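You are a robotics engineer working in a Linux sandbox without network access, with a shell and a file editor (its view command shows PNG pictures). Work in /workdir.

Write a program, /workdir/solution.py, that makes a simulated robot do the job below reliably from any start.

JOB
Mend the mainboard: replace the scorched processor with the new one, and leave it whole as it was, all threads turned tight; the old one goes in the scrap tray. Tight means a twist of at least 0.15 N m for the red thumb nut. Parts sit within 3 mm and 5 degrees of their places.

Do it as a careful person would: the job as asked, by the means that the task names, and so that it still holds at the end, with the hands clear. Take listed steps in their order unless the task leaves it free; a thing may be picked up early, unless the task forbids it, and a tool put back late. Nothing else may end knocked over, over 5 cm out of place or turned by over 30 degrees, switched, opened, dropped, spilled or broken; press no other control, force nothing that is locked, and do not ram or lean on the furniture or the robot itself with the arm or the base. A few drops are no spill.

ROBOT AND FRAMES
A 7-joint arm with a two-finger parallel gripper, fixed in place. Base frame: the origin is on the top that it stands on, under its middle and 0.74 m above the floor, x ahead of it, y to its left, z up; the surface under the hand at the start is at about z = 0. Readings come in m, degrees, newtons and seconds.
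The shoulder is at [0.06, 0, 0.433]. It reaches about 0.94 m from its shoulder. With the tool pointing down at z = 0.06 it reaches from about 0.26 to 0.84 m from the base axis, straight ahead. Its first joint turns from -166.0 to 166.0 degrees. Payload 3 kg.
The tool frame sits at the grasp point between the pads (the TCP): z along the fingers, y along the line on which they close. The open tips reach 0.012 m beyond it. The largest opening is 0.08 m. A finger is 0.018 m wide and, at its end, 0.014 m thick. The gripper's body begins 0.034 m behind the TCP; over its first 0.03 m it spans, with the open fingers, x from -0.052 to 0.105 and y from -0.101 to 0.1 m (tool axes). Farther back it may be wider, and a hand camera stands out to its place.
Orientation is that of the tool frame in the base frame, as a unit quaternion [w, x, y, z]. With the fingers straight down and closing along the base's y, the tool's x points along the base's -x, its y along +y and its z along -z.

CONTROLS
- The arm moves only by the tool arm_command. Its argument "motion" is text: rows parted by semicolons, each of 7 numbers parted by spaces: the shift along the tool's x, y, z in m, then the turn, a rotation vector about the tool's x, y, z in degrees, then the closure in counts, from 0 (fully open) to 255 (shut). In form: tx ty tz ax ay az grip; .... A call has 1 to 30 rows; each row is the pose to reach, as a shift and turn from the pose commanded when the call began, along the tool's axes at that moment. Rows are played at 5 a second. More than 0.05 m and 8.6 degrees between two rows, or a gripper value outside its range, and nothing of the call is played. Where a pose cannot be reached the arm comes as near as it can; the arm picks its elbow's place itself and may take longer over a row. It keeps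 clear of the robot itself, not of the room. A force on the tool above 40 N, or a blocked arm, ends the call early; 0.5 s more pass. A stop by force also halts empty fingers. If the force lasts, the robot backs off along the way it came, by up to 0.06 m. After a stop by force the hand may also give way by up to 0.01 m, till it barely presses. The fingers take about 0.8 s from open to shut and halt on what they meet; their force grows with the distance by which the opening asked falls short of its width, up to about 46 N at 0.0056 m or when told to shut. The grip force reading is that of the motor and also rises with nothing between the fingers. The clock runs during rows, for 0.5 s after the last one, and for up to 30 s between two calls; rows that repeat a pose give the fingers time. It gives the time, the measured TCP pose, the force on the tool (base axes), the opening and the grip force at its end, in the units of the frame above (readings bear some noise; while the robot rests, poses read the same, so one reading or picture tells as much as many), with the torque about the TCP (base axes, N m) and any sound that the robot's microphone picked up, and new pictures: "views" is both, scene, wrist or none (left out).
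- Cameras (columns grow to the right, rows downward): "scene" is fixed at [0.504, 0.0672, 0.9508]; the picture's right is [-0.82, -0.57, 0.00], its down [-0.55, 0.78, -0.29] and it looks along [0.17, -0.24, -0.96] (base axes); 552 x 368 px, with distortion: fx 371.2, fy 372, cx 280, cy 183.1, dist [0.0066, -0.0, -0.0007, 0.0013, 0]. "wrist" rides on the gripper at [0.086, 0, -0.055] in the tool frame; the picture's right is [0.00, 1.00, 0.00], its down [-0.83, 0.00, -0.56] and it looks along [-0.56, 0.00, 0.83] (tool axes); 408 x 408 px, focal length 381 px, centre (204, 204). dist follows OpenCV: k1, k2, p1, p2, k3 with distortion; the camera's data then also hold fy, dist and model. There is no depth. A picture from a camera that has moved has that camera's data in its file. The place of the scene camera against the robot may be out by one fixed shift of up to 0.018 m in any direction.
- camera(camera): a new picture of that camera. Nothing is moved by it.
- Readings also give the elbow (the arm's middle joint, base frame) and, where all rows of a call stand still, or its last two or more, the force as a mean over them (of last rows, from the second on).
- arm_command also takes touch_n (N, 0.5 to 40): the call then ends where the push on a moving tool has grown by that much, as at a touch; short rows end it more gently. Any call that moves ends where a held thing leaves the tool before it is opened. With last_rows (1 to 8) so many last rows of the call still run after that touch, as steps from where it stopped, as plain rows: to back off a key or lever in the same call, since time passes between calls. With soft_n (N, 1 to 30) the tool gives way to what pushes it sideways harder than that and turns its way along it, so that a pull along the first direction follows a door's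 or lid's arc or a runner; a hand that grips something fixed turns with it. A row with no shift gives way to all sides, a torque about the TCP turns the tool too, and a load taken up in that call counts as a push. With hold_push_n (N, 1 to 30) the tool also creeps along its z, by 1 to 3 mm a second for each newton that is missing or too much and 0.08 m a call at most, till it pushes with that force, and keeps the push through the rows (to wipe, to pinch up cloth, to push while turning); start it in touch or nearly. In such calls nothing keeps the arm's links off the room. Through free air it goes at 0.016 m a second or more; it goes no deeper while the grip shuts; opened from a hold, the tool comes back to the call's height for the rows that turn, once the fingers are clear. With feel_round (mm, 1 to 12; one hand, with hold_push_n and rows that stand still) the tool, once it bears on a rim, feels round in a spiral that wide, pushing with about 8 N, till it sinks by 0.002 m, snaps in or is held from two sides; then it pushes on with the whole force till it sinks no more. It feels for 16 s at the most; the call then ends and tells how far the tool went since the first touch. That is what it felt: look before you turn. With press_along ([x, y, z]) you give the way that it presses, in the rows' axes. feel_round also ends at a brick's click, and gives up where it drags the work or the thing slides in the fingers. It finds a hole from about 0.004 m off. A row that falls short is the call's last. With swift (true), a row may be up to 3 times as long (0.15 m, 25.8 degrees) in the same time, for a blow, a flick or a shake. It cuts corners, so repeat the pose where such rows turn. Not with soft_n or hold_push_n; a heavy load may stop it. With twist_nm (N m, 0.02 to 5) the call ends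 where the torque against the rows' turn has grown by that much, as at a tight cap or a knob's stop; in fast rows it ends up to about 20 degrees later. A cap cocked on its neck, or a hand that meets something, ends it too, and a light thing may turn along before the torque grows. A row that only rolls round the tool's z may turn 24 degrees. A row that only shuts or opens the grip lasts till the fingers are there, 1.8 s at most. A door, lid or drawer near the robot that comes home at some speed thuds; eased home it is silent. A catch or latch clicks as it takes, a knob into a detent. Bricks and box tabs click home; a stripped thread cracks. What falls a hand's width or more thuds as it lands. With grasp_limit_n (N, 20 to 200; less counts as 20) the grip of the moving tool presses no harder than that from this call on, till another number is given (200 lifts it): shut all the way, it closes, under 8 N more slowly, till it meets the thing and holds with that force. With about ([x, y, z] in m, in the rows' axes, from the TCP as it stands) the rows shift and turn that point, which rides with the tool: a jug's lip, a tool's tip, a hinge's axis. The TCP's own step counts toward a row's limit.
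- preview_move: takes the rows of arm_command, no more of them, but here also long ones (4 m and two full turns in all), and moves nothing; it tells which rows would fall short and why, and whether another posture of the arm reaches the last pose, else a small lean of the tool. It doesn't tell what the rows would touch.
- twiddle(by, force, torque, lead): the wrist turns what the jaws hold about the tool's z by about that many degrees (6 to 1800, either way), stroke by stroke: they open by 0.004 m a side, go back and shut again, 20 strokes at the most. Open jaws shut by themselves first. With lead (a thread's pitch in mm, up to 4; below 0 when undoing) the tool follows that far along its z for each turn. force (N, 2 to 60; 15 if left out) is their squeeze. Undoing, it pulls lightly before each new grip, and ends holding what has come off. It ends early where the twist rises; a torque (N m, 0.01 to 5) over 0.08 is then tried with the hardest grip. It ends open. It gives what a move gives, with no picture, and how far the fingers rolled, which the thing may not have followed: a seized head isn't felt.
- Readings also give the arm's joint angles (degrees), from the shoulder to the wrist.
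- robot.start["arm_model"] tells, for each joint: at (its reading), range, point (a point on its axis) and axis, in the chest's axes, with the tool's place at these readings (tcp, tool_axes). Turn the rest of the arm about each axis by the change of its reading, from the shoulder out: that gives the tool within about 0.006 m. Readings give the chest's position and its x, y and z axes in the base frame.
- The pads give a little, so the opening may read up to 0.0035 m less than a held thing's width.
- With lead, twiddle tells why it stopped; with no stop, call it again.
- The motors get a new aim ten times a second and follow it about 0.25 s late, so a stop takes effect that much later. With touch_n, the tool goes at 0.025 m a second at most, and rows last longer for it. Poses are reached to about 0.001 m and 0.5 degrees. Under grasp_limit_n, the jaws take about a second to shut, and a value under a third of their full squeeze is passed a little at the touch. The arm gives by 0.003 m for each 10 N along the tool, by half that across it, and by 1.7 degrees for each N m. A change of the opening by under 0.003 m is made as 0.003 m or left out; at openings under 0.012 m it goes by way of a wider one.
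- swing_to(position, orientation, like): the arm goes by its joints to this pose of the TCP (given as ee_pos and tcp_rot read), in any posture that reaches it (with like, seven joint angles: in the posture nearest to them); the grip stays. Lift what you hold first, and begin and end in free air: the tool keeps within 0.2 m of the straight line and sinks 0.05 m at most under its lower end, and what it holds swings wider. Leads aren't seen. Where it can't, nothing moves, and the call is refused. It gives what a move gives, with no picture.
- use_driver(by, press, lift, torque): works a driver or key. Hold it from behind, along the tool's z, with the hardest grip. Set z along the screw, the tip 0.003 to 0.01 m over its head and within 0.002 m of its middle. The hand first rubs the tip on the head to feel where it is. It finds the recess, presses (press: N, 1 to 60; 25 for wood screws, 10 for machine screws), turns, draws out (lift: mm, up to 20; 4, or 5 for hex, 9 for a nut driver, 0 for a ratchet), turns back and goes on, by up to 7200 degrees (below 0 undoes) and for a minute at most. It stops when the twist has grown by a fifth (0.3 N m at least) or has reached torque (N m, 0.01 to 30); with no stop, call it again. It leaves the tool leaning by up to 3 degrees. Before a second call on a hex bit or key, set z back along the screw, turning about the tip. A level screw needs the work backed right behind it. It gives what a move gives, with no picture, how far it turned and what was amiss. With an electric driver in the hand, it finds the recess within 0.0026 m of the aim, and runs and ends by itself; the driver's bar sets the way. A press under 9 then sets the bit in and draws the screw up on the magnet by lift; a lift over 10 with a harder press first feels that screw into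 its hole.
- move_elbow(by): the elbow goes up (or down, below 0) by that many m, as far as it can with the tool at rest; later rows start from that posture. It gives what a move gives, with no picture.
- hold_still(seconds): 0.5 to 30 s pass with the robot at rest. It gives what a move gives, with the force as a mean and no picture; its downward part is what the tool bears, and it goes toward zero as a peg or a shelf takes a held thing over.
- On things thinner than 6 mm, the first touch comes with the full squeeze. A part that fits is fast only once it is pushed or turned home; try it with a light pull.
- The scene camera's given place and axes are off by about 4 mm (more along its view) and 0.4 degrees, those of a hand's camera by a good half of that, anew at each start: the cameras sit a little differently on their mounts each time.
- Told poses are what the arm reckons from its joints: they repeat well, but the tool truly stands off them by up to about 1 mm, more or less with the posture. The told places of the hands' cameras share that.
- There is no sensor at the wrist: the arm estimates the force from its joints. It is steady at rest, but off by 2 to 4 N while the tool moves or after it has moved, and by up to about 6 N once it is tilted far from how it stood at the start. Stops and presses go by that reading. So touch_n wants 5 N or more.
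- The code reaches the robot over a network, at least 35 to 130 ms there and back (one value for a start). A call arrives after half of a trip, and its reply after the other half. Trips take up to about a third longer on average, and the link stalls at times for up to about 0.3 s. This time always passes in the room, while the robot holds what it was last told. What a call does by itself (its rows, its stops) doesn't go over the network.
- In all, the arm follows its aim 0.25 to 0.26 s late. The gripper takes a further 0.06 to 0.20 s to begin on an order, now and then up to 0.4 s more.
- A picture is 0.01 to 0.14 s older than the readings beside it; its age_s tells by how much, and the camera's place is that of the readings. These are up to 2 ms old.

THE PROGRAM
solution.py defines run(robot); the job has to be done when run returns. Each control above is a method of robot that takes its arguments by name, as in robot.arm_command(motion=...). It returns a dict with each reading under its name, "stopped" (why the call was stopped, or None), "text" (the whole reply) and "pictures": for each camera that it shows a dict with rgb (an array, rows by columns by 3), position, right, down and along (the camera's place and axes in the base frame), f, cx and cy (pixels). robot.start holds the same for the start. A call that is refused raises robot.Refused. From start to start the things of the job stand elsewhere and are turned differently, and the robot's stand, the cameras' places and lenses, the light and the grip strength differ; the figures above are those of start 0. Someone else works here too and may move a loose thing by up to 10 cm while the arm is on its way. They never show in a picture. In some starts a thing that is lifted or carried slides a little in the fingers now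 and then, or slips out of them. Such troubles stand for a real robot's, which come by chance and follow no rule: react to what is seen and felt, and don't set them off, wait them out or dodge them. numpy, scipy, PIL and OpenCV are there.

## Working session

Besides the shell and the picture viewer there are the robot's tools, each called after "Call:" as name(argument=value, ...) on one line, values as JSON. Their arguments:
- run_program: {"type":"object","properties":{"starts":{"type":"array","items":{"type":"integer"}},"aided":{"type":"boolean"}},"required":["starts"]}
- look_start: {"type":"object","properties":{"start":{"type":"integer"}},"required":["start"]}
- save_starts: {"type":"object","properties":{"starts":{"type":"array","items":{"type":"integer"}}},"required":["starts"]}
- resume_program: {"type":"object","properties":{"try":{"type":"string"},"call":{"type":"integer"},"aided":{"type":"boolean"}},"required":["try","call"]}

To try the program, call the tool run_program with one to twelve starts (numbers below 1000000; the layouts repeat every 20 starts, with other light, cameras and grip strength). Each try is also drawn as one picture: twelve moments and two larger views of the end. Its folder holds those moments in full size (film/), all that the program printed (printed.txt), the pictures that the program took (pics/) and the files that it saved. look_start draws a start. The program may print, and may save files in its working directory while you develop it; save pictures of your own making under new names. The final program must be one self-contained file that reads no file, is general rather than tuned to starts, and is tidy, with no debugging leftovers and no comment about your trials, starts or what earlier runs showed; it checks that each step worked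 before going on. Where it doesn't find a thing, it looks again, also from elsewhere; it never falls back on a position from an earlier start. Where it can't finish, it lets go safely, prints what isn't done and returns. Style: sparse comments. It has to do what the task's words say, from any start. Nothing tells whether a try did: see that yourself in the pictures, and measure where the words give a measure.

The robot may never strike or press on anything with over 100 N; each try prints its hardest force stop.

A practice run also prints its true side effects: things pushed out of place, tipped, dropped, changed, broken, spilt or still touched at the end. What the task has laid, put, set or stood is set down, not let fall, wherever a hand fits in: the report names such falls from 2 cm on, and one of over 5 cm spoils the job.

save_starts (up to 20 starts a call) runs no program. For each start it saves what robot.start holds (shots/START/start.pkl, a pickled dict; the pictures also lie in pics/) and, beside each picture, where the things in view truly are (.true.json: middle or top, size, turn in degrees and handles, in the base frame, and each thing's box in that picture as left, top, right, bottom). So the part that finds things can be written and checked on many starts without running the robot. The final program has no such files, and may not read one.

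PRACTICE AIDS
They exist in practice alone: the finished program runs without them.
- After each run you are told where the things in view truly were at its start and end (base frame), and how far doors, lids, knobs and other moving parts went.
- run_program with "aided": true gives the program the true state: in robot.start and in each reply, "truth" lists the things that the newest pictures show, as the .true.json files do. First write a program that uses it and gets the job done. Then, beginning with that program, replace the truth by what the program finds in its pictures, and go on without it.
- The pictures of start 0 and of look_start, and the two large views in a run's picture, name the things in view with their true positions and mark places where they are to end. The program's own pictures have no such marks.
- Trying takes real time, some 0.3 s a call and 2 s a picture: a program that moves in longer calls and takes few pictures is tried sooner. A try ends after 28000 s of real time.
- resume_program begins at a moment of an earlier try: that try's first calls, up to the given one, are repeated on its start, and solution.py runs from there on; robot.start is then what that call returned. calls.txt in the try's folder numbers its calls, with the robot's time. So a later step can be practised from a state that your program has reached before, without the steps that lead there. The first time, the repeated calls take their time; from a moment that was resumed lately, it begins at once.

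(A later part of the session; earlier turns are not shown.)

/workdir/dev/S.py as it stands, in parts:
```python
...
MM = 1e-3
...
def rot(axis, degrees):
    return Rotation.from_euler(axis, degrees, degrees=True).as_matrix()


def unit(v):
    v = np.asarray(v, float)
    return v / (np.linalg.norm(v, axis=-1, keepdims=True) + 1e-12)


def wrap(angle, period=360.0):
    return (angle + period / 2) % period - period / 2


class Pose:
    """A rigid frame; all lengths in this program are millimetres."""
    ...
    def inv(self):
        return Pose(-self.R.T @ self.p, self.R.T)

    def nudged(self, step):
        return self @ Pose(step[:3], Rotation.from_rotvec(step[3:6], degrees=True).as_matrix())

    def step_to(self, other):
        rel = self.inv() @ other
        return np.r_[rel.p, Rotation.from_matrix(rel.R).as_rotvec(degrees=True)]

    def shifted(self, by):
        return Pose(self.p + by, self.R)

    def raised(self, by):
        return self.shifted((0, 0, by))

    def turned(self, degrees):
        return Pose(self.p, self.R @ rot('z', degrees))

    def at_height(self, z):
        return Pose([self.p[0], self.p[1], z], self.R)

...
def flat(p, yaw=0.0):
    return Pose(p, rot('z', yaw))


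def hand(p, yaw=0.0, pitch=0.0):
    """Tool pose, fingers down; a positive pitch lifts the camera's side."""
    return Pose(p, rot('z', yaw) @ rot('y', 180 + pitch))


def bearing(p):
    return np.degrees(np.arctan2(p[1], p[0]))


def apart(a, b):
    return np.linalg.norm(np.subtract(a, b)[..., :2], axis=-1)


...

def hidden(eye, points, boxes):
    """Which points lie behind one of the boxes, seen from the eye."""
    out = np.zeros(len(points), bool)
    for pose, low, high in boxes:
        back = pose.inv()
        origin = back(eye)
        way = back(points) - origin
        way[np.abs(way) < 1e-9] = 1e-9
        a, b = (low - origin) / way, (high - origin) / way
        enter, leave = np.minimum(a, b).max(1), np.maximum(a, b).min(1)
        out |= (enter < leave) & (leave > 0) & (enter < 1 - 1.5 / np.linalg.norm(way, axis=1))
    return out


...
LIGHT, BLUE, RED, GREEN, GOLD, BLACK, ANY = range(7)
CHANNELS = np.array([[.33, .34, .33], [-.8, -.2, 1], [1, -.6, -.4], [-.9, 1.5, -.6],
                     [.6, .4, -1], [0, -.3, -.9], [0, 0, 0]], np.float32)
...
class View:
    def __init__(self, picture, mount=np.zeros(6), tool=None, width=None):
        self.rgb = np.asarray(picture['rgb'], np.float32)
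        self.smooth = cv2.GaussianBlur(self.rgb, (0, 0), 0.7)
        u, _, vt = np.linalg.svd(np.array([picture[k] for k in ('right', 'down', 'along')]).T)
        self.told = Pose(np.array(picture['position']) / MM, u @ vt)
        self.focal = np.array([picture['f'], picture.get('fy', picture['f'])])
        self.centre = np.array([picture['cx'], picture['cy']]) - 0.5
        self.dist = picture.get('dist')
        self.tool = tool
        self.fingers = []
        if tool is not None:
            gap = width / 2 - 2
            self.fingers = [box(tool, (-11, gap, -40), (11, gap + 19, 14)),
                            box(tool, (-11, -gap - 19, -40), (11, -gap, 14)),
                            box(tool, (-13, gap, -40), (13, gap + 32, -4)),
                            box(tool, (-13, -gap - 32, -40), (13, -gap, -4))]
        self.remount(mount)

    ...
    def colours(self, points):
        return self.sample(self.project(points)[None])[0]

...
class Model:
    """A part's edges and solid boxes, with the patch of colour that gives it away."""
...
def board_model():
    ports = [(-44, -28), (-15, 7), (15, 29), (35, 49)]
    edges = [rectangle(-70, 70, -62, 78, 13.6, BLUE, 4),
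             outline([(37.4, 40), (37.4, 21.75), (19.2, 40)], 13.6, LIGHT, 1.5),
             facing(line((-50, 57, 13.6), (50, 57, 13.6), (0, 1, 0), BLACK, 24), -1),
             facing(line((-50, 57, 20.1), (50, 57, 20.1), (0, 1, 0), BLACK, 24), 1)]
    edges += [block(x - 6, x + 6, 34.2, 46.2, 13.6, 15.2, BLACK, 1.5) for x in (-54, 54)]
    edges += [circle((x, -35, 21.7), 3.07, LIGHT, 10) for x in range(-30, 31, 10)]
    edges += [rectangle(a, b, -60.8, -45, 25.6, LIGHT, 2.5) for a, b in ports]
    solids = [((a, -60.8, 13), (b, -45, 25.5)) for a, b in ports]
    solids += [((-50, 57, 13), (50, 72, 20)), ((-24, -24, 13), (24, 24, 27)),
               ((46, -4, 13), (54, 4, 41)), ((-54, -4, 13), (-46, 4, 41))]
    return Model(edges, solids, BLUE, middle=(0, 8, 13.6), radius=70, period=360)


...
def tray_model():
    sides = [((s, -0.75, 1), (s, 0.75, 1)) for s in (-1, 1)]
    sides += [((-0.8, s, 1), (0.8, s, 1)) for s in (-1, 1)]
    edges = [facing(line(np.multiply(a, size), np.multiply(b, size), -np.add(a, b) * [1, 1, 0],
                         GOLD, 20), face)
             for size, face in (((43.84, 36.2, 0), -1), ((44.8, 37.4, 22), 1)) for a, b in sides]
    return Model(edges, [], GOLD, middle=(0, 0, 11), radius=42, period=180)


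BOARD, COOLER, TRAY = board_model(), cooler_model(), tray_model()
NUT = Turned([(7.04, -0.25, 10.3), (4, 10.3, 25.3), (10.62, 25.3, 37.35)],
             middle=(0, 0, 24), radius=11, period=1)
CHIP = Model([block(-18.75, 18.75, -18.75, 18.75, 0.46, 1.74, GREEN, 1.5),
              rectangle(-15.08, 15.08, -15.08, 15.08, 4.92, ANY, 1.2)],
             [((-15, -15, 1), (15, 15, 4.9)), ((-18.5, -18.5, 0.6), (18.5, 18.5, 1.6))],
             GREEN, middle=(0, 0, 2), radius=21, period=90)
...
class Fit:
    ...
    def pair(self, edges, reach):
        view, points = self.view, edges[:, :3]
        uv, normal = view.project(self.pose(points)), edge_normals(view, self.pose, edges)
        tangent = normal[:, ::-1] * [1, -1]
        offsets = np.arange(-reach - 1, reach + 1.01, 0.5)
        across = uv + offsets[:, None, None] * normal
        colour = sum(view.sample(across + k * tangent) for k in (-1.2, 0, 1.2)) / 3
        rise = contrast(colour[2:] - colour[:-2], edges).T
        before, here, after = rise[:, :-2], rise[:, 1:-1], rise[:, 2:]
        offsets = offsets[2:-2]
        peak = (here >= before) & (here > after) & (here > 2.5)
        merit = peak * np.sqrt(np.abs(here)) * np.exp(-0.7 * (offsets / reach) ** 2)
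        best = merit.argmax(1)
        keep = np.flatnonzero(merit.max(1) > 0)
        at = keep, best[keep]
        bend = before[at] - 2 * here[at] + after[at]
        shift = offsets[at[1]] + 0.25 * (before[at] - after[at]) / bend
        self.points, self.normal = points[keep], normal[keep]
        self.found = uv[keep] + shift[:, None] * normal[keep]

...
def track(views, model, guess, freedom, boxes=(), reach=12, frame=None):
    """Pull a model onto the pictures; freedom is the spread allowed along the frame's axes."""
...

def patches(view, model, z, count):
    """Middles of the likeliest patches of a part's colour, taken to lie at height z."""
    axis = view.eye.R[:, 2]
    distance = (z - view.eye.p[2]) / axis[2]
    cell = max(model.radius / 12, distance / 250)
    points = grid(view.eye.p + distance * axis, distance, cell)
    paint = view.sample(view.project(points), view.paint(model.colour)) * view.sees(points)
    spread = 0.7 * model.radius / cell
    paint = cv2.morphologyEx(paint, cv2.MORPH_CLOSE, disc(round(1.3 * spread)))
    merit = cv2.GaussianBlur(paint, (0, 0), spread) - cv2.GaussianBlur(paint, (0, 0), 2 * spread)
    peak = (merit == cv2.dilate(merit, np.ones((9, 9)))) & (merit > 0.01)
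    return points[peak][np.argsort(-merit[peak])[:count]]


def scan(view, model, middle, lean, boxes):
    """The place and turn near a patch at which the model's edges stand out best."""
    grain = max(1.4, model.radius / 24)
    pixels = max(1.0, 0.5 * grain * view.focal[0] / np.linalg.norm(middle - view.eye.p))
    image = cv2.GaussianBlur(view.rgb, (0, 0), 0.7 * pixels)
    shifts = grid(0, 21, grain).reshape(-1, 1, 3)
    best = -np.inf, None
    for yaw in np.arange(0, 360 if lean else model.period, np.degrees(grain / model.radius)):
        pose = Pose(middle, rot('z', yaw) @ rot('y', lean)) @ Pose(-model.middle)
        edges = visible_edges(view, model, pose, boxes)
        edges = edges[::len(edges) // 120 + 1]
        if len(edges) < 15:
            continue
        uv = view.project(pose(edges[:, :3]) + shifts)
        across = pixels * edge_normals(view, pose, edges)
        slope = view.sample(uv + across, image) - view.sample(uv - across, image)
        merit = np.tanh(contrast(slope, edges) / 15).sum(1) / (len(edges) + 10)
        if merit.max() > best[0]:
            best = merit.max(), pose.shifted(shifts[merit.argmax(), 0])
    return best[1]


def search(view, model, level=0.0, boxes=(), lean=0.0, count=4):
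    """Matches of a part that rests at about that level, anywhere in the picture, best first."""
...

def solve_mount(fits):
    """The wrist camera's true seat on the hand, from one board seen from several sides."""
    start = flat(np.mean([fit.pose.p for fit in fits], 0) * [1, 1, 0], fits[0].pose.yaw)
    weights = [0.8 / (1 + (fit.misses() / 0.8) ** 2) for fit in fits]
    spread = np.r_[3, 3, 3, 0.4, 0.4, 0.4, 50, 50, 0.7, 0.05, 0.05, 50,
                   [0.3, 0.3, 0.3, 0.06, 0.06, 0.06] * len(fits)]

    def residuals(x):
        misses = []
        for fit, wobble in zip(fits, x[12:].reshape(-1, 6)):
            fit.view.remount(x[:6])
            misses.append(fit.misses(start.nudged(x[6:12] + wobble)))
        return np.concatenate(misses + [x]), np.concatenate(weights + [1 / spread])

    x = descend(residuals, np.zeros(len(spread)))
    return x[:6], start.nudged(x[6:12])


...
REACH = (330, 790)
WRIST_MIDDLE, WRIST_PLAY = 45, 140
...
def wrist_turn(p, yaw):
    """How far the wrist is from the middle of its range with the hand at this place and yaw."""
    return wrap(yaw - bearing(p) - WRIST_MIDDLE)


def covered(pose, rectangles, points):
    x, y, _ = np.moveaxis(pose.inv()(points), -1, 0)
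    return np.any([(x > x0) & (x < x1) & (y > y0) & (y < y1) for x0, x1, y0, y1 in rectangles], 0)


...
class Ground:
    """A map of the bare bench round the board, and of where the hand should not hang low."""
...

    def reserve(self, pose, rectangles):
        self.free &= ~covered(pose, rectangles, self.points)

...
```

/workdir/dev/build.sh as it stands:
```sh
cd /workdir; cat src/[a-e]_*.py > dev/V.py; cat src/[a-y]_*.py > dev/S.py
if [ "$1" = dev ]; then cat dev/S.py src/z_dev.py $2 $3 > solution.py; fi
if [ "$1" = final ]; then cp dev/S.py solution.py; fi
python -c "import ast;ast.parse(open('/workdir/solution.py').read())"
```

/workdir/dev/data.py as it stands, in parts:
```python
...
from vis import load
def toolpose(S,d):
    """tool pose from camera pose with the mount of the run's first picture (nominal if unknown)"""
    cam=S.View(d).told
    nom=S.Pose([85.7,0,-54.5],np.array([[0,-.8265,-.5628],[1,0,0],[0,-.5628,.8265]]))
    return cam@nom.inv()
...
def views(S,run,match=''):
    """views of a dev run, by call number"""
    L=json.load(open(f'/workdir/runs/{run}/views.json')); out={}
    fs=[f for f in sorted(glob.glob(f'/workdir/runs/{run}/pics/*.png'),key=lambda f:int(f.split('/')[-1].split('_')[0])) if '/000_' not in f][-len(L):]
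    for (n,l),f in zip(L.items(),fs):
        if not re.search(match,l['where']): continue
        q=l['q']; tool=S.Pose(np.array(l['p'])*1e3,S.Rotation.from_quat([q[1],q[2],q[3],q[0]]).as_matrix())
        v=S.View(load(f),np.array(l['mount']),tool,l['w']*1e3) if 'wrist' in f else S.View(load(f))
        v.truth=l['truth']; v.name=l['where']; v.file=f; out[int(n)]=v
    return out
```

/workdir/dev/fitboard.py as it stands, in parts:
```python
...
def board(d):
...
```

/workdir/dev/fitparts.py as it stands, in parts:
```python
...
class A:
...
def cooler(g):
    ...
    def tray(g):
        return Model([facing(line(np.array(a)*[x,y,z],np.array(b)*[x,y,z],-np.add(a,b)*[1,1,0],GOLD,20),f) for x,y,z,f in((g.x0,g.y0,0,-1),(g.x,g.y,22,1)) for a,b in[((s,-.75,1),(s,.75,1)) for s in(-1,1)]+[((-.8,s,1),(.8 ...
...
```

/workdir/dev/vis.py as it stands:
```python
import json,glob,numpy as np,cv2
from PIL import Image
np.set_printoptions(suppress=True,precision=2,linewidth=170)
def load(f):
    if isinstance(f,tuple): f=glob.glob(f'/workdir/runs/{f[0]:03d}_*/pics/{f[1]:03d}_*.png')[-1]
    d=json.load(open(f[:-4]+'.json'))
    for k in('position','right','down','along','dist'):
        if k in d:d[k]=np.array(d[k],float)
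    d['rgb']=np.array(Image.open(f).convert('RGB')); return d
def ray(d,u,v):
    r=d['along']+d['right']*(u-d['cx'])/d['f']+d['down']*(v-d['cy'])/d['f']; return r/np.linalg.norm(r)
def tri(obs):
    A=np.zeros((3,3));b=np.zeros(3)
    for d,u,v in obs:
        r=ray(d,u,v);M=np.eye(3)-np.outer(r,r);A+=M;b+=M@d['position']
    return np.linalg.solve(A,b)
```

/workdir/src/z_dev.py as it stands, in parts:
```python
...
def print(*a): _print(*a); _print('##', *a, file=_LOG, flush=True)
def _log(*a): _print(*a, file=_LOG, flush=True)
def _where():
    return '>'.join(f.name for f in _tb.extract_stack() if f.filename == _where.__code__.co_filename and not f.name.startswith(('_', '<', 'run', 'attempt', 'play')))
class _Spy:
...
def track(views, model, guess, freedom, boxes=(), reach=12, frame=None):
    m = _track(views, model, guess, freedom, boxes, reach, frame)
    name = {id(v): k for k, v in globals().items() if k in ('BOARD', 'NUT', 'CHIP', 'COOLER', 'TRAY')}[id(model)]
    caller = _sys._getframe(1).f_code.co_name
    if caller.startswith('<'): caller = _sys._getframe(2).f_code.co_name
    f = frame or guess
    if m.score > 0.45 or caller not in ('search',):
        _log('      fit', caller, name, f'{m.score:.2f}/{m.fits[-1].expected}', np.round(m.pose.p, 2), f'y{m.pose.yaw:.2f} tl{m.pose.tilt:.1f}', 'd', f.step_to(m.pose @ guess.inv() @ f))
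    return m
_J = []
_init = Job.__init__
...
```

View /workdir/pics/m.png

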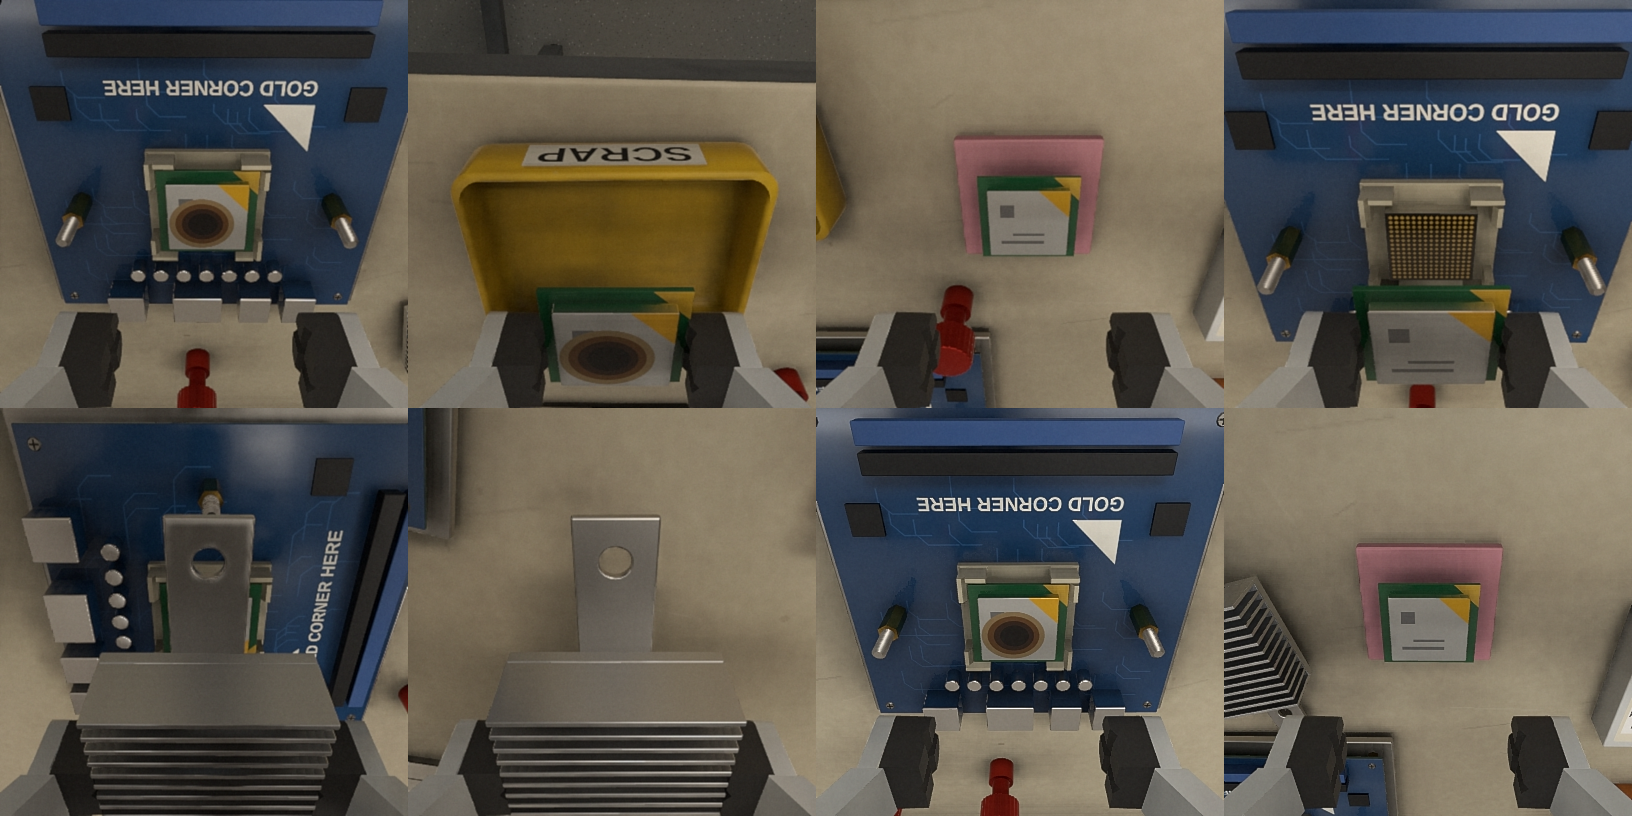

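```bash
cd /workdir; cp -r src src_v1; python - <<'E'
import re
def sub(f,a,b):
    s=open(f).read(); assert s.count(a)==1,(f,a,s.count(a)); open(f,'w').write(s.replace(a,b))
sub('src/d_models.py',"[(7.04, -0.25, 10.3), (4, 10.3, 25.3), (10.62, 25.3, 37.35)],\n             middle","[(7.1, 0, 11), (4.5, 11, 26), (10.75, 26, 37.95)], middle")
sub('src/d_models.py',"""    solids += [((-50, 57, 13), (50, 72, 20)), ((-24, -24, 13), (24, 24, 27)),
               ((46, -4, 13), (54, 4, 41)), ((-54, -4, 13), (-46, 4, 41))]""",
"""    solids += [((x - 4, -4, 13), (x + 4, 4, 41)) for x in (-50, 50)]
    solids += [((-69, -61, 0), (69, 77, 13)), ((-50, 57, 13), (50, 72, 20)), ((-24, -24, 13), (24, 24, 27))]""")
sub('src/d_models.py',"Model(edges, [], GOLD","Model(edges, [((-43, -35.5, 1), (43, 35.5, 21.5))], GOLD")
sub('src/b_pictures.py',"mount=np.zeros(6), tool=None, width=None):","mount=np.zeros(6), camera=None, width=None):")
sub('src/b_pictures.py',"""        self.tool = tool
        self.fingers = []
        if tool is not None:
""","""        self.tool, self.fingers = None, []
        if camera:
            tool = self.tool = self.told @ camera.inv()
""")
sub('src/a_geometry.py','''def hidden(eye''','''def straight(start, target, stride, turn=None):
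    """Poses at even steps from just after start up to target."""
    turn = wrap(target.yaw - start.yaw) if turn is None else turn
    lean = Rotation.from_matrix((rot('z', turn) @ start.R).T @ target.R).as_rotvec(degrees=True)
    way = target.p - start.p
    count = int(max(np.linalg.norm(way) / stride, (abs(turn) + np.linalg.norm(lean)) / 8)) + 1
    return [Pose(start.p + k * way, rot('z', k * turn) @ start.R).nudged(np.r_[0, 0, 0, k * lean])
            for k in np.linspace(0, 1, count + 1)[1:]]


def lattice(low, high, spacing):
    axes = [np.linspace(a, b, int(np.ceil((b - a) / spacing)) + 1) for a, b in zip(low, high)]
    return np.stack(np.meshgrid(*axes), -1).reshape(-1, 3)


def skyline(boxes, points, margin):
    """The height of the tallest box under or near each point."""
    tops = np.zeros(points.shape[:-1])
    for pose, low, high in boxes:
        back = flat(pose.p * [1, 1, 0], pose.yaw).inv()
        corners, xy = back(pose(lattice(low, high, 1e3))), back(points)[..., :2]
        over = (xy > corners[:, :2].min(0) - margin) & (xy < corners[:, :2].max(0) + margin)
        tops = np.maximum(tops, over.all(-1) * corners[:, 2].max())
    return tops


def hidden(eye''')
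sub('src/e_fitting.py','''def patches(view''','''def best(matches):
    return max(matches, key=lambda match: match.score)


def patches(view''')
s=open('src/e_fitting.py').read()
s=s.replace("best = merit.argmax(1)","chosen = merit.argmax(1)").replace("keep, best[keep]","keep, chosen[keep]")
s=s.replace("    best = -np.inf, None\n","    record, found = -np.inf, None\n").replace("""        if merit.max() > best[0]:
            best = merit.max(), pose.shifted(shifts[merit.argmax(), 0])
    return best[1]""","""        if merit.max() > record:
            record, found = merit.max(), pose.shifted(shifts[merit.argmax(), 0])
    return found""")
s=s.replace('''def solve_mount(''','''def cross_bearing(sighting, view, model, boxes):
    """Settle how high a sighted part lies, by a second picture from another side."""
    first = sighting.fits[0].view
    middle = sighting.pose(model.middle)
    ray = (middle - first.eye.p) / (middle - first.eye.p)[2]
    shifts = [ray * (z - sighting.pose.p[2]) for z in np.arange(-2, 65, 3)]
    match = best(track([view], model, sighting.pose.shifted(shift), (4, 4, 1, 1, 1, 4), boxes, 6,
                       Pose(middle + shift)) for shift in shifts)
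    return track([first, view], model, match.pose, (3, 3, 3, 4, 4, 3), boxes, 4)


def solve_mount(''')
open('src/e_fitting.py','w').write(s)
s=open('src/f_ground.py').read()
s=s.replace("        best = -np.inf, None\n","        record, found = -np.inf, None\n").replace("""            if merit.max() > best[0]:
                best = merit.max(), pose.shifted(self.points.reshape(-1, 3)[merit.argmax()])
        return best[1]""","""            if merit.max() > record:
                record, found = merit.max(), pose.shifted(self.points.reshape(-1, 3)[merit.argmax()])
        return found""")
s=s.replace('''    def reserve(''','''    def danger(self, points):
        cells = np.clip((points - self.points[0, 0]) // self.CELL, 0, len(self.points) - 1).astype(int)
        return self.hazard[cells[:, 1], cells[:, 0]].max()

    def reserve(''')
s=s.replace('''def covered(''','''def underside(opening):
    """Points under the fingers and the body of the hand, in the tool's frame."""
    fingers = [(x, side * (opening / 2 + y), z) for x in (-9, -3, 3, 9) for side in (-1, 1)
               for y, z in ((0, 12), (7, 12), (14, 12), (20, 0), (26, -15))]
    return np.vstack([fingers, lattice((-52, -101, -34), (105, 101, -34), 14)])


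def covered(''')
open('src/f_ground.py','w').write(s)
E
cat > src/g_arm.py <<'E'
# ---------------------------------------------------------------- the arm

class Mishap(Exception):
    """A step went wrong, and may be tried again."""


class Stuck(Exception):
    """The job cannot go on."""


class Arm:
    """The robot's controls, by way of poses in the base frame.

    The tool follows its aim in jerks of almost a millimetre, so moves start from the
    aim, which is kept as a running mean of the readings.
    """

    def __init__(self, robot):
        self.robot, self.reading = robot, robot.start
        self.aim, self.aim_readings = self.pose, 1
        self.camera = self.pose.inv() @ View(robot.start['pictures']['wrist']).told
        self.mount = np.zeros(6)
        self.closure = self.counts(self.width)
        self.held_width = None

    @staticmethod
    def counts(width):
        return int(np.clip(round(255 * (1 - width / 80)), 0, 255))

    @property
    def pose(self):
        w, x, y, z = self.reading['tcp_rot']
        return Pose(np.array(self.reading['ee_pos']) / MM, Rotation.from_quat([x, y, z, w]).as_matrix())

    @property
    def width(self):
        return self.reading['width'] / MM

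    @property
    def yaw(self):
        """The hand's yaw, counted on past a half turn as the wrist joint is."""
        rough = bearing(self.aim.p) - self.reading['joint angles'][6]
        return rough + wrap(self.aim.yaw - rough)

    def view(self, camera='wrist'):
        picture = self.robot.camera(camera=camera)['pictures'][camera]
        return View(picture, self.mount, self.camera, self.width) if camera == 'wrist' else View(picture)

    def update_aim(self, end):
        if self.reading['stopped']:
            way = unit(end.p - self.aim.p)
            end = end.shifted(way * ((self.pose.p - end.p) @ way))
        error = end.step_to(self.pose)
        self.aim_readings = 1 if np.abs(error).max() > 2.5 else min(self.aim_readings + 1, 6)
        self.aim = end.nudged(error / self.aim_readings)

    def play(self, path, **options):
        rows = (self.aim.step_to(pose) * [MM, MM, MM, 1, 1, 1] for pose in path)
        motion = '; '.join(' '.join(f'{v:.5f}' for v in row) + f' {self.closure}' for row in rows)
        self.reading = self.robot.arm_command(motion=motion, **options)
        self.update_aim(path[-1])
        stopped = self.reading['stopped']
        if self.held_width and self.width < self.held_width - 4:
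            self.held_width = None
            raise Mishap('the part slipped out of the fingers')
        if 'out of reach' in self.reading['text']:
            raise Mishap('a pose was out of reach')
        if stopped and 'touch_n' not in options:
            raise Mishap(stopped)
        return stopped

    def follow(self, path, **options):
        """Lead the tool through these poses; tell whether a touch ended it."""
        return any(self.play(path[first:first + 22], **options) for first in range(0, len(path), 22))

    def route(self, target, stride):
        """A straight way to a pose, turning the way that the wrist has room for."""
        turn = wrap(target.yaw - self.yaw)
        if abs(turn) > 5:
            turn = bearing(target.p) + WRIST_MIDDLE + wrist_turn(target.p, target.yaw) - self.yaw
        return straight(self.aim, target, stride, turn)

    def go(self, target, stride=40.0, **options):
        return self.follow(self.route(target, stride), **options)

    def rise(self, by, stride=20.0):
        self.go(self.aim.raised(by), stride)

    def feel(self, target, beyond=0.0):
        """Feel the way straight to a pose; tell how far short of it a touch ended it, if one did."""
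        way, touch = unit(target.p - self.aim.p), None
        if (target.p - self.aim.p) @ way > 16 and self.go(target.shifted(-13 * way), 4, touch_n=7):
            touch = (target.p - self.pose.p) @ way
        for _ in range(5):
            if not self.go(target.shifted(beyond * way), 1, touch_n=5):
                return None
            earlier, touch = touch, (target.p - self.pose.p) @ way
            if touch < 0.7 or (earlier is not None and earlier - touch < 0.5):
                break
        return touch

    def jaws(self, width):
        self.held_width = None
        if self.closure != self.counts(width) or abs(self.width - width) > 3:
            self.closure = self.counts(width)
            self.play([self.aim])

    def grasp(self, squeeze):
        self.closure = 255
        self.play([self.aim], grasp_limit_n=squeeze)
        self.held_width = self.width if self.width > 2 else None

    def twiddle(self, **options):
        self.held_width = None
        self.reading = self.robot.twiddle(**options)
        self.aim, self.aim_readings = self.pose, 1
        self.closure = 255 if self.reading['gripper_force'] > 5 else self.counts(self.width)
        return self.reading['stopped']

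    def wring(self, opening):
        """One clockwise stroke with the hardest grip; tell the twist that letting go releases."""
        start = self.aim
        self.grasp(200)
        self.play([start.turned(angle) for angle in (12, 24, 36, 46, 52, 56, 60)])
        wound = self.reading['torque'][2]
        self.jaws(opening)
        twist = wound - self.reading['torque'][2]
        self.go(start)
        return twist


E
cat > src/h_bench.py <<'E'
# ---------------------------------------------------------------- keeping track of things

CHIP_SEAT, COOLER_SEAT, NUT_SEAT, NUT_PERCH = 21.7, 26.7, 31.7, 36.0
TRAY_FLOOR, STAND_TOP, TALLEST_LOOSE = 4.0, 15.0, 38.0
LIKELY, SURE = 0.5, 0.62

Hold = namedtuple('Hold', 'width opening squeeze height slack turns footprint')
NUT_HOLD = Hold(21, 36, 30, 33.0, 9, range(0, 360, 30), [(-14, 14, -33, 33)])
CHIP_HOLD = Hold(36.7, 46, 22, 9.6, 4, (-90, 90), [(-38, 38, -38, 38)])
COOLER_HOLD = Hold(52, 64, 35, 20.0, 13, (0, 180),
                   [(-61, 61, -10, 10), (-27, 27, -27, 27), (-11, 11, -47, 47)])


class Part:
    def __init__(self, name, model, hold=None, seat=None):
        self.name, self.model, self.hold, self.seat = name, model, hold, seat
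        self.pose = None
        self.mounted = False


def gold_corner_first(views, pose):
    """A processor's pose, turned so that its gold corner lies toward its +x and +y."""
    corner = np.array([(12.5, 12.5, 4.9), (9, 13, 4.9), (13, 9, 4.9), (11, 11, 4.9)])
    poses = [pose.turned(turn) for turn in range(0, 360, 90)]
    gold = np.mean([[view.colours(each(corner)) @ CHANNELS[GOLD] for view in views] for each in poses], (1, 2))
    second, first = np.sort(gold)[-2:]
    if first < second + 12:
        raise Mishap('the gold corner of the processor is not to be seen')
    return poses[gold.argmax()]


def scorched(view, pose):
    middle = view.colours(pose(lattice((-3, -3, 4.9), (3, 3, 4.9), 2)))
    corners = view.colours(pose(lattice((-12.5, -12.5, 4.9), (12.5, 12.5, 4.9), 25)))
    return np.median(middle[:, 1]) < 0.8 * np.median(corners[:, 1])


class Bench:
    """Where the board and its parts are, and how to see that again."""

    def __init__(self, arm):
        self.arm = arm
        self.board, self.tray = Part('mainboard', BOARD), Part('scrap tray', TRAY)
        self.cooler = Part('cooler', COOLER, COOLER_HOLD, Pose((0, 0, COOLER_SEAT)))
        self.old, self.new = (Part(name + ' processor', CHIP, CHIP_HOLD, Pose((0, 0, CHIP_SEAT)))
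                              for name in ('scorched', 'new'))
        self.nuts = [Part(name + ' nut', NUT, NUT_HOLD, Pose((x, 0, NUT_SEAT)))
                     for name, x in (('first', -50), ('second', 50))]
        self.parts = [self.cooler, self.old, self.new] + self.nuts
        self.load, self.grip = None, None

    def pose_of(self, part):
        return self.arm.pose @ self.grip if part is self.load else part.pose

    def boxes(self, but):
        """The parts that may hide one from a camera."""
        return [solid for part in self.parts if part is not but and part.pose
                for solid in part.model.boxes(self.pose_of(part), 3 if part is self.load else 1)]

    def obstacles(self, but):
        return [solid for thing in self.parts + [self.board, self.tray] if thing is not but and thing.pose
                for solid in thing.model.boxes(thing.pose)]

    def set_board(self, pose):
        for part in self.parts:
            if part.mounted:
                part.pose = pose @ (self.board.pose.inv() @ part.pose if part.pose else part.seat)
        self.board.pose = pose

    def safe_height(self, poses):
        """How high the tool must be at these poses for the hand and its load to pass over everything."""
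        local = [underside(self.arm.width)]
        if self.load:
            local += [self.grip(lattice(low, high, 14)) for low, high in self.load.model.solids]
        points = np.array([pose.at_height(0)(np.vstack(local)) for pose in poses])
        tops = np.maximum(skyline(self.obstacles(self.load), points, 6) + 10, TALLEST_LOOSE + 5)
        return (tops - points[..., 2]).max()

    def travel(self, target):
        """Go there no higher than need be, so that a load that slips has no long fall."""
        stride = 25 if self.load else 40
        way = [self.arm.aim] + self.arm.route(target, stride)
        floor = [0] + [self.safe_height([a] + straight(a, b, 10)) for a, b in zip(way, way[1:])] + [0]
        way = [pose.at_height(max(pose.p[2], *floor[i:i + 2])) for i, pose in enumerate(way)]
        way = [self.arm.aim, way[0]] + way + [way[-1], target, target]
        self.arm.follow([pose for a, b in zip(way, way[1:]) for pose in straight(a, b, 1.1 * stride)])

    def gaze(self, point, yaw, height):
        """A picture from that height over a point, with the point in its middle."""
        back = 0.68 * (height + 55) - 86
        self.travel(hand(flat(point, yaw)((-max(back, 0), 0, height)), yaw))
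        return self.arm.view()

    def wide_views(self, centre):
        ahead = flat(centre * [1, 1, 0], bearing(centre))
        if self.load:
            yield self.gaze(ahead.p, ahead.yaw, 190)
        yield self.gaze(ahead.p, ahead.yaw, 370)
        for shift, turn in (((0, 0, 0), 90), ((-80, 0, 0), 0), ((0, 100, 0), 35), ((0, -100, 0), -20),
                            ((100, 0, 0), 0)):
            yield self.gaze(ahead(shift), ahead.yaw + turn, 300)

    def scout(self):
        """Places where the board may be, before anything is known of it."""
        if self.arm.aim.p[2] < 360:
            self.arm.go(self.arm.aim.at_height(370))
        for heading in (None, 0, -35, 35, -70, 70):
            if heading is not None:
                self.arm.go(hand(flat((0, 0, 370), heading)((380, 0, 0)), heading))
            for camera in ('scene', 'wrist'):
                for match in search(self.arm.view(camera), BOARD, count=5):
                    if match.score > LIKELY and apart(match.pose.p, 0) < REACH[1] + 30:
                        yield match.pose.p

    def survey(self):
        """Find the board, and learn from it how the camera sits on the hand."""
        for place in self.scout():
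            matches = search(next(self.wide_views(place)), BOARD, count=2)
            if matches and matches[0].score > SURE:
                break
        else:
            raise Stuck('the mainboard is nowhere to be seen')
        for part in self.parts:
            part.mounted = part is not self.new
        self.set_board(matches[0].pose)
        fits = matches[0].fits
        for turn, height in ((-120, 140), (-45, 110), (35, 140), (115, 120)):
            yaw = bearing(place) + WRIST_MIDDLE + turn
            self.travel(hand(self.board.pose.raised(height).p, yaw))
            match = track([self.arm.view()], BOARD, self.board.pose, (5, 5, 3, 1, 1, 2),
                          self.boxes(self.board), 16)
            if match.score > LIKELY:
                fits += match.fits
        if len(fits) < 4:
            raise Mishap('the board was not seen from all sides')
        self.arm.mount, pose = solve_mount(fits)
        self.set_board(flat(pose.p, pose.yaw))

    def watch_board(self, view):
        """Measure the board in a picture; tell whether it still is about where it was."""
        before = self.board.pose
        match = track([view], BOARD, before, (3, 3, 0, 0, 0, 2), self.boxes(self.board))
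        if match.score > SURE:
            self.set_board(flat(match.pose.p, match.pose.yaw))
            return apart(match.pose.p, before.p) < 8
        for wide in self.wide_views(before.p):
            for match in search(wide, BOARD, before.p[2], self.boxes(self.board), count=3):
                if match.score > SURE:
                    self.set_board(match.pose.at_height(before.p[2]))
                    return False
        raise Stuck('the mainboard is nowhere to be seen')

    def over_board(self, tool):
        """Bring the tool to a pose in the board's frame, and measure the board from there."""
        for _ in range(4):
            self.travel(self.board.pose @ tool)
            view = self.arm.view()
            if self.watch_board(view):
                return view
            tool = tool.raised(15)
        raise Mishap('the board could not be measured')

    def is_twin(self, part, match):
        """Whether a match shows another part of the same kind, where that one is known to be."""
        eye = match.fits[0].view.eye.p
        sight = unit(match.pose(part.model.middle) - eye)
        return any(np.linalg.norm(np.cross(self.pose_of(other)(part.model.middle) - eye, sight)) < 10
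                   for other in self.parts if other is not part and other.model is part.model and other.pose)

    def sightings(self, part):
        """Matches that may be a loose part, each from a wide picture and a nearer one."""
        level = STAND_TOP if part.model is CHIP else 0
        for view in self.wide_views((part.pose or self.board.pose).p):
            for match in search(view, part.model, level):
                place = match.pose.p
                if match.score > LIKELY and not self.is_twin(part, match) \
                        and REACH[0] - 60 < apart(place, 0) < REACH[1] + 80:
                    side = self.gaze(place, bearing(place) - 60, 150)
                    yield cross_bearing(match, side, part.model, self.boxes(part))

    def close_look(self, part, pose, yaw_for):
        height = part.hold.height + 55 if part.hold else 60 if self.load else 110
        self.travel(hand(pose.raised(height).p, yaw_for(pose)))
        return self.arm.view()

    def locate(self, part, yaw_for):
        """Measure a loose part from close above, the hand at the yaw that suits its pose."""
        if part.pose:
            view = self.close_look(part, part.pose, yaw_for)
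            match = best(track([view], part.model, part.pose, (4, 4, 0, 0, 0, 4), self.boxes(part), reach)
                         for reach in (5, 14))
            if match.score > SURE:
                return self.identify(part, match)
        for sighting in self.sightings(part):
            if sighting.score > LIKELY and self.identify(part, sighting):
                views = [sighting.fits[1].view, self.close_look(part, part.pose, yaw_for)]
                match = track(views, part.model, part.pose, (3, 3, 2, 3, 3, 3), self.boxes(part), 5)
                if match.score > SURE:
                    return self.identify(part, match)
        raise Stuck(f'the {part.name} is nowhere to be seen')

    def identify(self, part, match):
        """Take a match for the part, the right way round, unless it is the other processor."""
        pose, views = match.pose, [fit.view for fit in match.fits]
        if pose.tilt < 3:
            pose = flat(pose.p, pose.yaw)
        if part.model is CHIP:
            if any(scorched(view, pose) for view in views) != (part is self.old):
                return False
            pose = gold_corner_first(views, pose)
        elif part is self.cooler and abs(wrap(pose.yaw - part.pose.yaw)) > 90:
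            pose = pose.turned(180)
        part.pose = pose
        return True

    def watch_load(self, view):
        """Measure where the held part sits in the fingers; it may have slid there."""
        def fit(slide, reach, freedom):
            guess = (view.tool @ self.grip).raised(-slide)
            return track([view], self.load.model, guess, freedom, reach=reach, frame=view.tool)

        match = fit(0, 6, (1.5, 1.5, 0.4, 0.2, 0.3, 1))
        slid = best(fit(slide, 8, (3, 1.5, 2, 0.3, 2, 1)) for slide in range(-4, 17, 2))
        if slid.score > match.score + 0.08:
            match = slid
        if match.score > LIKELY:
            self.grip = view.tool.inv() @ match.pose
        return match.score > LIKELY


E
cat > src/i_job.py <<'E'
# ---------------------------------------------------------------- the job

PITCH, TIGHT = 0.7, 0.15


class Job(Bench):
    def __init__(self, arm):
        super().__init__(arm)
        self.ground, self.spots, self.tight_heights = None, {}, {}

    def plan_parking(self, part):
        """Look for bare bench for a part, leaving room for the cooler."""
        self.ground = Ground([next(self.wide_views(self.board.pose.p))], self.board.pose)
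        if part is not self.cooler and self.cooler.mounted:
            self.choose_spot(self.cooler)
        self.choose_spot(part)

    def choose_spot(self, part):
        studs = [self.board.pose(nut.seat.p) for nut in self.nuts if part in self.nuts and nut is not part]
        near = flat(self.board.pose(part.seat.p), self.board.pose.yaw)
        spot = self.ground.spot(part.hold.footprint, near, studs)
        if spot is None:
            raise Stuck(f'there is no room on the bench for the {part.name}')
        self.ground.reserve(spot, np.add(part.hold.footprint, (-5, 5, -15, 15)))
        self.spots[part] = spot

    def grip_turn(self, part, pose, destination=None):
        """The way to hold a part that leaves room for the hand, and for the wrist at both places."""
        def cost(turn):
            points = (pose @ hand((0, 0, part.hold.height), turn))(underside(part.hold.opening))
            crowding = max(0, (skyline(self.obstacles(part), points, 4) - points[:, 2]).max())
            strain = max(abs(wrist_turn(at.p, at.yaw + turn)) for at in (pose, destination or pose))
            return (5 * max(strain, WRIST_PLAY) + 10 * round(crowding) + self.ground.danger(points)
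                    + 0.01 * abs(wrap(turn)))
        return min(part.hold.turns, key=cost)

    def close_on(self, part, tool):
        """Bring the open fingers down round a part."""
        above = tool.nudged(np.r_[0, 0, -30, 0, 0, 0])
        if abs(wrap(above.yaw - self.arm.yaw)) > 5 or apart(above.p, self.arm.aim.p) > 4:
            self.travel(above)
        else:
            self.arm.go(above, 10)
        touch = self.arm.feel(tool)
        if touch is not None and touch > part.hold.slack:
            self.arm.go(above, 10)
            raise Mishap(f'the fingers met something beside the {part.name}')
        if touch is not None:
            self.arm.rise(0.4)

    def take(self, part):
        self.arm.grasp(part.hold.squeeze)
        if abs(self.arm.width - part.hold.width) > 2.5:
            self.arm.jaws(part.hold.opening)
            raise Mishap(f'the fingers did not get the {part.name}')
        self.load, self.grip = part, self.arm.pose.inv() @ part.pose
        self.grip.p[1] = 0
        part.mounted = False
        self.arm.rise(15, 2.5)

    def pick(self, part, destination=None):
        self.arm.jaws(part.hold.opening)
        if part.mounted:
            turn = self.grip_turn(part, part.pose, destination)
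            self.over_board(part.seat @ hand((0, 0, part.hold.height + 55), turn))
        else:
            self.locate(part, lambda pose: pose.yaw + self.grip_turn(part, pose, destination))
            turn = self.grip_turn(part, part.pose, destination)
        self.close_on(part, part.pose @ hand((0, 0, part.hold.height), turn))
        self.take(part)

    def release(self):
        part = self.load
        part.pose = self.pose_of(part)
        self.load = None
        self.arm.jaws(part.hold.opening)
        self.arm.rise(35, 10)

    def set_down(self, place):
        """Stand the load on a level surface; tell whether that was where it should be."""
        part = self.load
        self.travel((place @ self.grip.inv()).raised(38))
        self.watch_load(self.arm.view())
        tool = place @ self.grip.inv()
        self.arm.go(tool.raised(38))
        touch = self.arm.feel(tool, beyond=8)
        if touch is None or touch > 10:
            self.arm.go(tool.raised(45))
            return False
        self.release()
        part.pose = flat(part.pose.p, part.pose.yaw).at_height(place.p[2])
        return True

    def park(self, part):
        for _ in range(4):
            if self.set_down(self.spots[part]):
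                return
            self.choose_spot(part)
        raise Stuck(f'the {part.name} could not be set down')

    def insert(self, seat, entry):
        """Lower the load into its seat on the board; it begins to enter that much higher."""
        part = self.load
        for shift in (0, 0, 0.6, -0.6, 1.1, -1.1):
            self.watch_load(self.over_board((seat @ self.grip.inv()).raised(entry + 24)))
            tool = self.board.pose @ seat @ self.grip.inv()
            tool = tool.shifted(rot('z', tool.yaw) @ (shift, 0, 0))
            self.arm.go(tool.raised(entry + 10), 5)
            touch = self.arm.feel(tool, beyond=5)
            if touch is not None and touch < 2:
                self.release()
                part.pose, part.mounted = self.board.pose @ seat, True
                return
            self.arm.rise(12, 3)
        raise Mishap(f'the {part.name} does not go into its place')

    def confirm_seated(self, part):
        view = self.over_board(part.seat @ hand((0, 0, 75), self.grip_turn(self.new, self.new.pose)))
        seat = self.board.pose @ part.seat
        match = track([view], part.model, seat, (2, 2, 1, 2, 2, 2), self.boxes(part), 5)
        known = match.score > LIKELY and self.identify(part, match)
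        off = seat.step_to(part.pose)
        if not known or np.linalg.norm(off[:3]) > 2.2 or np.linalg.norm(off[3:]) > 3:
            part.mounted = False
            raise Mishap(f'the {part.name} does not sit right')

    def engage(self, nut, lead_room=0.0):
        """Centre the open fingers round a nut on its stud; tell how high it sits."""
        self.arm.jaws(NUT_HOLD.opening)
        turn = bearing(nut.pose.p) + 30 - self.board.pose.yaw
        view = self.over_board(hand(nut.seat.raised(90).p, turn))
        match = best(track([view], NUT, self.board.pose @ nut.seat.raised(up), (0.1, 0.1, 3, 0, 0, 0),
                           self.boxes(nut), 6) for up in (0, 3, 6))
        if match.score < LIKELY:
            nut.mounted = False
            raise Mishap(f'the {nut.name} is not on its stud')
        height = match.pose.p[2] - self.board.pose.p[2]
        nut.pose = self.board.pose @ nut.seat.at_height(height)
        self.tight_heights.setdefault(nut, height)
        level = max(68.3, height + 32.5 + lead_room)
        self.close_on(nut, self.board.pose @ hand(nut.seat.at_height(level).p, turn))
        return height

    def remove_nut(self, nut):
        if self.load is not nut:
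            self.plan_parking(nut)
        for _ in range(8):
            if not nut.mounted:
                break
            self.engage(nut)
            hang = self.arm.pose.p[2] - nut.pose.p[2]
            self.arm.twiddle(by=-1800, lead=-PITCH, force=25)
            if self.arm.closure == 255 and self.arm.pose.p[2] - hang > NUT_PERCH:
                nut.pose = flat(self.arm.pose.raised(-hang).p, self.arm.yaw)
                self.take(nut)
        else:
            raise Stuck(f'the {nut.name} does not come off')
        if self.load is not nut:
            self.pick(nut, self.spots[nut])
        self.park(nut)

    def remove_cooler(self):
        if self.load is not self.cooler:
            self.plan_parking(self.cooler)
            self.pick(self.cooler, self.spots[self.cooler])
        self.park(self.cooler)

    def scrap_old(self):
        def over_tray(pose):
            return pose.yaw + self.grip_turn(self.old, pose.raised(TRAY_FLOOR))

        if self.load is not self.old:
            self.locate(self.tray, over_tray)
            self.pick(self.old)
        self.locate(self.tray, over_tray)
        tool = hand(self.tray.pose.p, over_tray(self.tray.pose))
        if not self.set_down(flat(self.tray.pose.raised(TRAY_FLOOR).p, (tool @ self.grip).yaw)):
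            raise Mishap('the floor of the tray was not felt')
        self.locate(self.old, lambda pose: tool.yaw)
        self.locate(self.tray, over_tray)
        if apart(self.old.pose.p, self.tray.pose.p) > 25 or self.old.pose.tilt > 10:
            raise Mishap('the scorched processor does not lie in the tray')

    def fit(self, part, entry):
        if not part.mounted:
            if self.load is not part:
                self.pick(part, self.board.pose)
            self.insert(part.seat, entry)
        self.confirm_seated(part)

    def fit_nut(self, nut):
        """Put a nut on its stud and run it down to just short of the cooler."""
        if not nut.mounted:
            if self.load is not nut:
                self.pick(nut)
            perch = nut.seat.at_height(NUT_PERCH)
            turn = bearing(self.board.pose.p) + 30 - self.board.pose.yaw
            self.insert(perch.turned((hand((0, 0, 0), turn) @ self.grip).yaw), 5)
        for _ in range(8):
            turns = (self.engage(nut, 4) - self.tight_heights[nut] - 0.2) / PITCH
            if turns < 0.5:
                return
            if self.arm.twiddle(by=min(1800, 360 * turns), lead=PITCH, force=20, torque=0.08) and turns < 1.5:
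                return
        raise Stuck(f'the {nut.name} does not run down its stud')

    def tighten(self, nut):
        """Turn a nut on till the wrist has felt the full twist and the pads slip on it."""
        self.engage(nut)
        firm = []
        for _ in range(24):
            twist = self.arm.wring(NUT_HOLD.width + 8)
            firm += [twist] * (twist > 0.07)
            if len(firm) >= 2 and max(firm) >= TIGHT:
                return
        raise Stuck(f'the {nut.name} does not get tight')

    def steps(self):
        first, second = self.nuts
        return [('find the mainboard', self.survey),
                ('take off the first nut', lambda: self.remove_nut(first)),
                ('take off the second nut', lambda: self.remove_nut(second)),
                ('lift off the cooler', self.remove_cooler),
                ('put the scorched processor in the scrap tray', self.scrap_old),
                ('seat the new processor', lambda: self.fit(self.new, 5.5)),
                ('put the cooler back', lambda: self.fit(self.cooler, 12)),
                ('screw on the first nut', lambda: self.fit_nut(first)),
                ('screw on the second nut', lambda: self.fit_nut(second)),
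                ('tighten the first nut', lambda: self.tighten(first)),
                ('tighten the second nut', lambda: self.tighten(second)),
                ('make sure that the first nut is still tight', lambda: self.tighten(first))]

    def attempt(self, step):
        for _ in range(6):
            try:
                return step()
            except (Mishap, self.arm.robot.Refused) as mishap:
                print('Trying again:', mishap)
                if self.load and not self.arm.held_width:
                    self.load.pose, self.load = self.pose_of(self.load), None
        raise Stuck('it went wrong too often')

    def withdraw(self):
        self.arm.go(self.arm.aim.at_height(250))


def run(robot):
    job = Job(Arm(robot))
    steps = job.steps()
    try:
        while steps:
            job.attempt(steps[0][1])
            print('Done:', steps.pop(0)[0])
    except Stuck as reason:
        print(f'Stopped: {reason}. Not done:', '; '.join(name for name, _ in steps))
    job.withdraw()
E
python - <<'E'
def sub(f,a,b):
    s=open(f).read(); assert s.count(a)==1,(f,a,s.count(a)); open(f,'w').write(s.replace(a,b))
f='/workdir/src/z_dev.py'
sub(f,"""    if caller.startswith('<'): caller = _sys._getframe(2).f_code.co_name
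    f = frame or guess
    if m.score > 0.45 or caller not in ('search',):
        _log('      fit', caller, name, f'{m.score:.2f}/{m.fits[-1].expected}', np.round(m.pose.p, 2), f'y{m.pose.yaw:.2f} tl{m.pose.tilt:.1f}', 'd', f.step_to(m.pose @ guess.inv() @ f))
    return m
""","""    names = [x.name for x in _tb.extract_stack()][:-1]
    caller = [n for n in names if not n.startswith('<') and n not in ('best', 'fit')][-1]
    f = frame or guess
    text = ' '.join(map(str, ('      fit', caller, name, f'{m.score:.2f}/{m.fits[-1].expected}', np.round(m.pose.p, 2), f'y{m.pose.yaw:.2f} tl{m.pose.tilt:.1f}', 'd', f.step_to(m.pose @ guess.inv() @ f))))
    if caller == 'watch_load': text += f' grip {(f.inv() @ m.pose).p}'
    m.fits[0].text = text
    if 'best' not in names and (m.score > 0.45 or caller != 'search'): _log(text)
    return m
_best = best
def best(ms):
    m = _best(ms); _log(m.fits[0].text, '*'); return m
_wring = Arm.wring
def _wring2(self, *a):
    t = _wring(self, *a); T = self.robot.r.camera(camera='wrist').get('truth') if self.robot.start.get('truth') else None; self.robot.n += T is not None
    if T is not None: self.robot.views[self.robot.n] = dict(where='skip')
    _log(f'   >> twist {t:.2f}', [(x['yaw'], x['foot_top_z'][0]) for x in T or [] if x['name'] == 'red thumb nut' and apart(np.array(x['centre']) * 1e3, self.aim.p) < 10]); return t
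Arm.wring = _wring2
""")
sub(f,"'attempt', 'play')","'attempt', 'play', 'follow', 'go')")
sub('/workdir/dev/data.py',"        if not re.search(match,l['where']): continue","        if not re.search(match,l['where']) or l['where']=='skip': continue")
sub('/workdir/dev/data.py',"np.array(l['mount']),tool,l['w']*1e3)","np.array(l['mount']),CAM(S),l['w']*1e3)")
sub('/workdir/dev/data.py',"def toolpose(S,d):","""def CAM(S): return S.Pose([86.15,-.05,-53.9],S.Rotation.from_matrix(np.array([[0,-.8269,-.5624],[1,0,0],[0,-.5624,.8269]])).as_matrix())
def toolpose(S,d):""")
E
sh dev/build.sh dev; python -m pyflakes dev/S.py 2>&1 | head
```

```text
python3.13: No module named pyflakes
```

```bash
cd /workdir; cat > dev/ed.py <<'E'
def sub(f,a,b):
    import glob
    f=glob.glob(f'/workdir/src/{f}_*')[0] if len(f)==1 else f
    s=open(f).read(); assert s.count(a)==1,(f,a,s.count(a)); open(f,'w').write(s.replace(a,b))
def between(f,a,b,new):
    import glob
    f=glob.glob(f'/workdir/src/{f}_*')[0] if len(f)==1 else f
    s=open(f).read(); assert s.count(a)==1,(f,a,s.count(a)); i=s.index(a); j=s.index(b,i+1) if b else len(s); open(f,'w').write(s[:i]+new+s[j:])
E
cd dev; python - <<'E'
from ed import *
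sub('h',"""            if match.score > SURE:
                return self.identify(part, match)
        for""","""            if match.score > SURE and self.identify(part, match):
                return
        for""")
sub('h',"""                if match.score > SURE:
                    return self.identify(part, match)
""","""                if match.score > SURE and self.identify(part, match):
                    return
""")
sub('g',"""        start = self.aim
        self.grasp(200)
        self.play([start.turned""","""        self.grasp(200)
        self.play([self.aim.turned""")
sub('g',"self.go(start)\n","self.play([self.aim.turned(angle) for angle in (-20, -40, -60)])\n")
E
sh build.sh dev; cat > t9.py <<'E'
import S,time
from S import *
from data import *
B=views(S,'011_start3')
# offline checks of the new pieces
far,side=B[171],B[173]
m=search(far,CHIP,0)[0]; print(m.score,m.pose.p); t=time.time(); c=cross_bearing(m,side,CHIP,[]); print(c.score,c.pose.p,c.pose.tilt,time.time()-t, scorched(side,c.pose),scorched(far,c.pose),gold_corner_first([far,side],c.pose).yaw)
m=search(B[144],CHIP,15); print([(x.score,x.pose.p) for x in m]); 
for x in m[:2]:
    c=cross_bearing(x,B[149],CHIP,[]); print(c.score,c.pose.p,c.pose.tilt,scorched(B[149],c.pose),scorched(B[144],c.pose))
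m=search(B[144],TRAY,0)[0]; c=cross_bearing(m,B[146],TRAY,[]); print(c.score,c.pose.p,c.pose.tilt)
m=track([B[162]],TRAY,flat(c.pose.p,c.pose.yaw),(4,4,0,0,0,4),CHIP.boxes(flat((502.6,-105.3,45),1.5),3)); print(m.score,m.pose.p,m.fits[0].expected)
for x in search(B[299],NUT,0)[:2]:
    c=cross_bearing(x,B[303],NUT,[]); print(x.score,c.score,c.pose.p,c.pose.tilt)
E
python t9.py
```

```text
0.8781725888324873 [ 636.56 -134.21    0.35]
0.9305912596401028 [ 624.7  -135.37   15.17] 0.12204615898802024 0.4714686870574951 False False 0.1026974584768681
[(np.float64(0.883248730964467), array([ 534.51, -305.51,   15.25])), (np.float64(0.8781725888324873), array([ 625.3 , -135.03,   14.96]))]
0.9074550128534704 [ 529.38 -303.22   21.9 ] 0.9437103902034787 True True
0.8883248730964467 [ 635.08 -134.26    3.58] 1.8951954378494666 False False
0.7636363636363637 [ 502.96 -105.55   -0.15] 0.5563178311847136
0.9038461538461539 [ 502.82 -105.88   -0.15] 47
0.8518518518518519 0.8899082568807339 [ 498.2  -322.12   -1.08] 1.5669064279774383
0.5779816513761468 0.7990430622009569 [ 591.12 -195.12   -2.81] 0.13803428374357266
```

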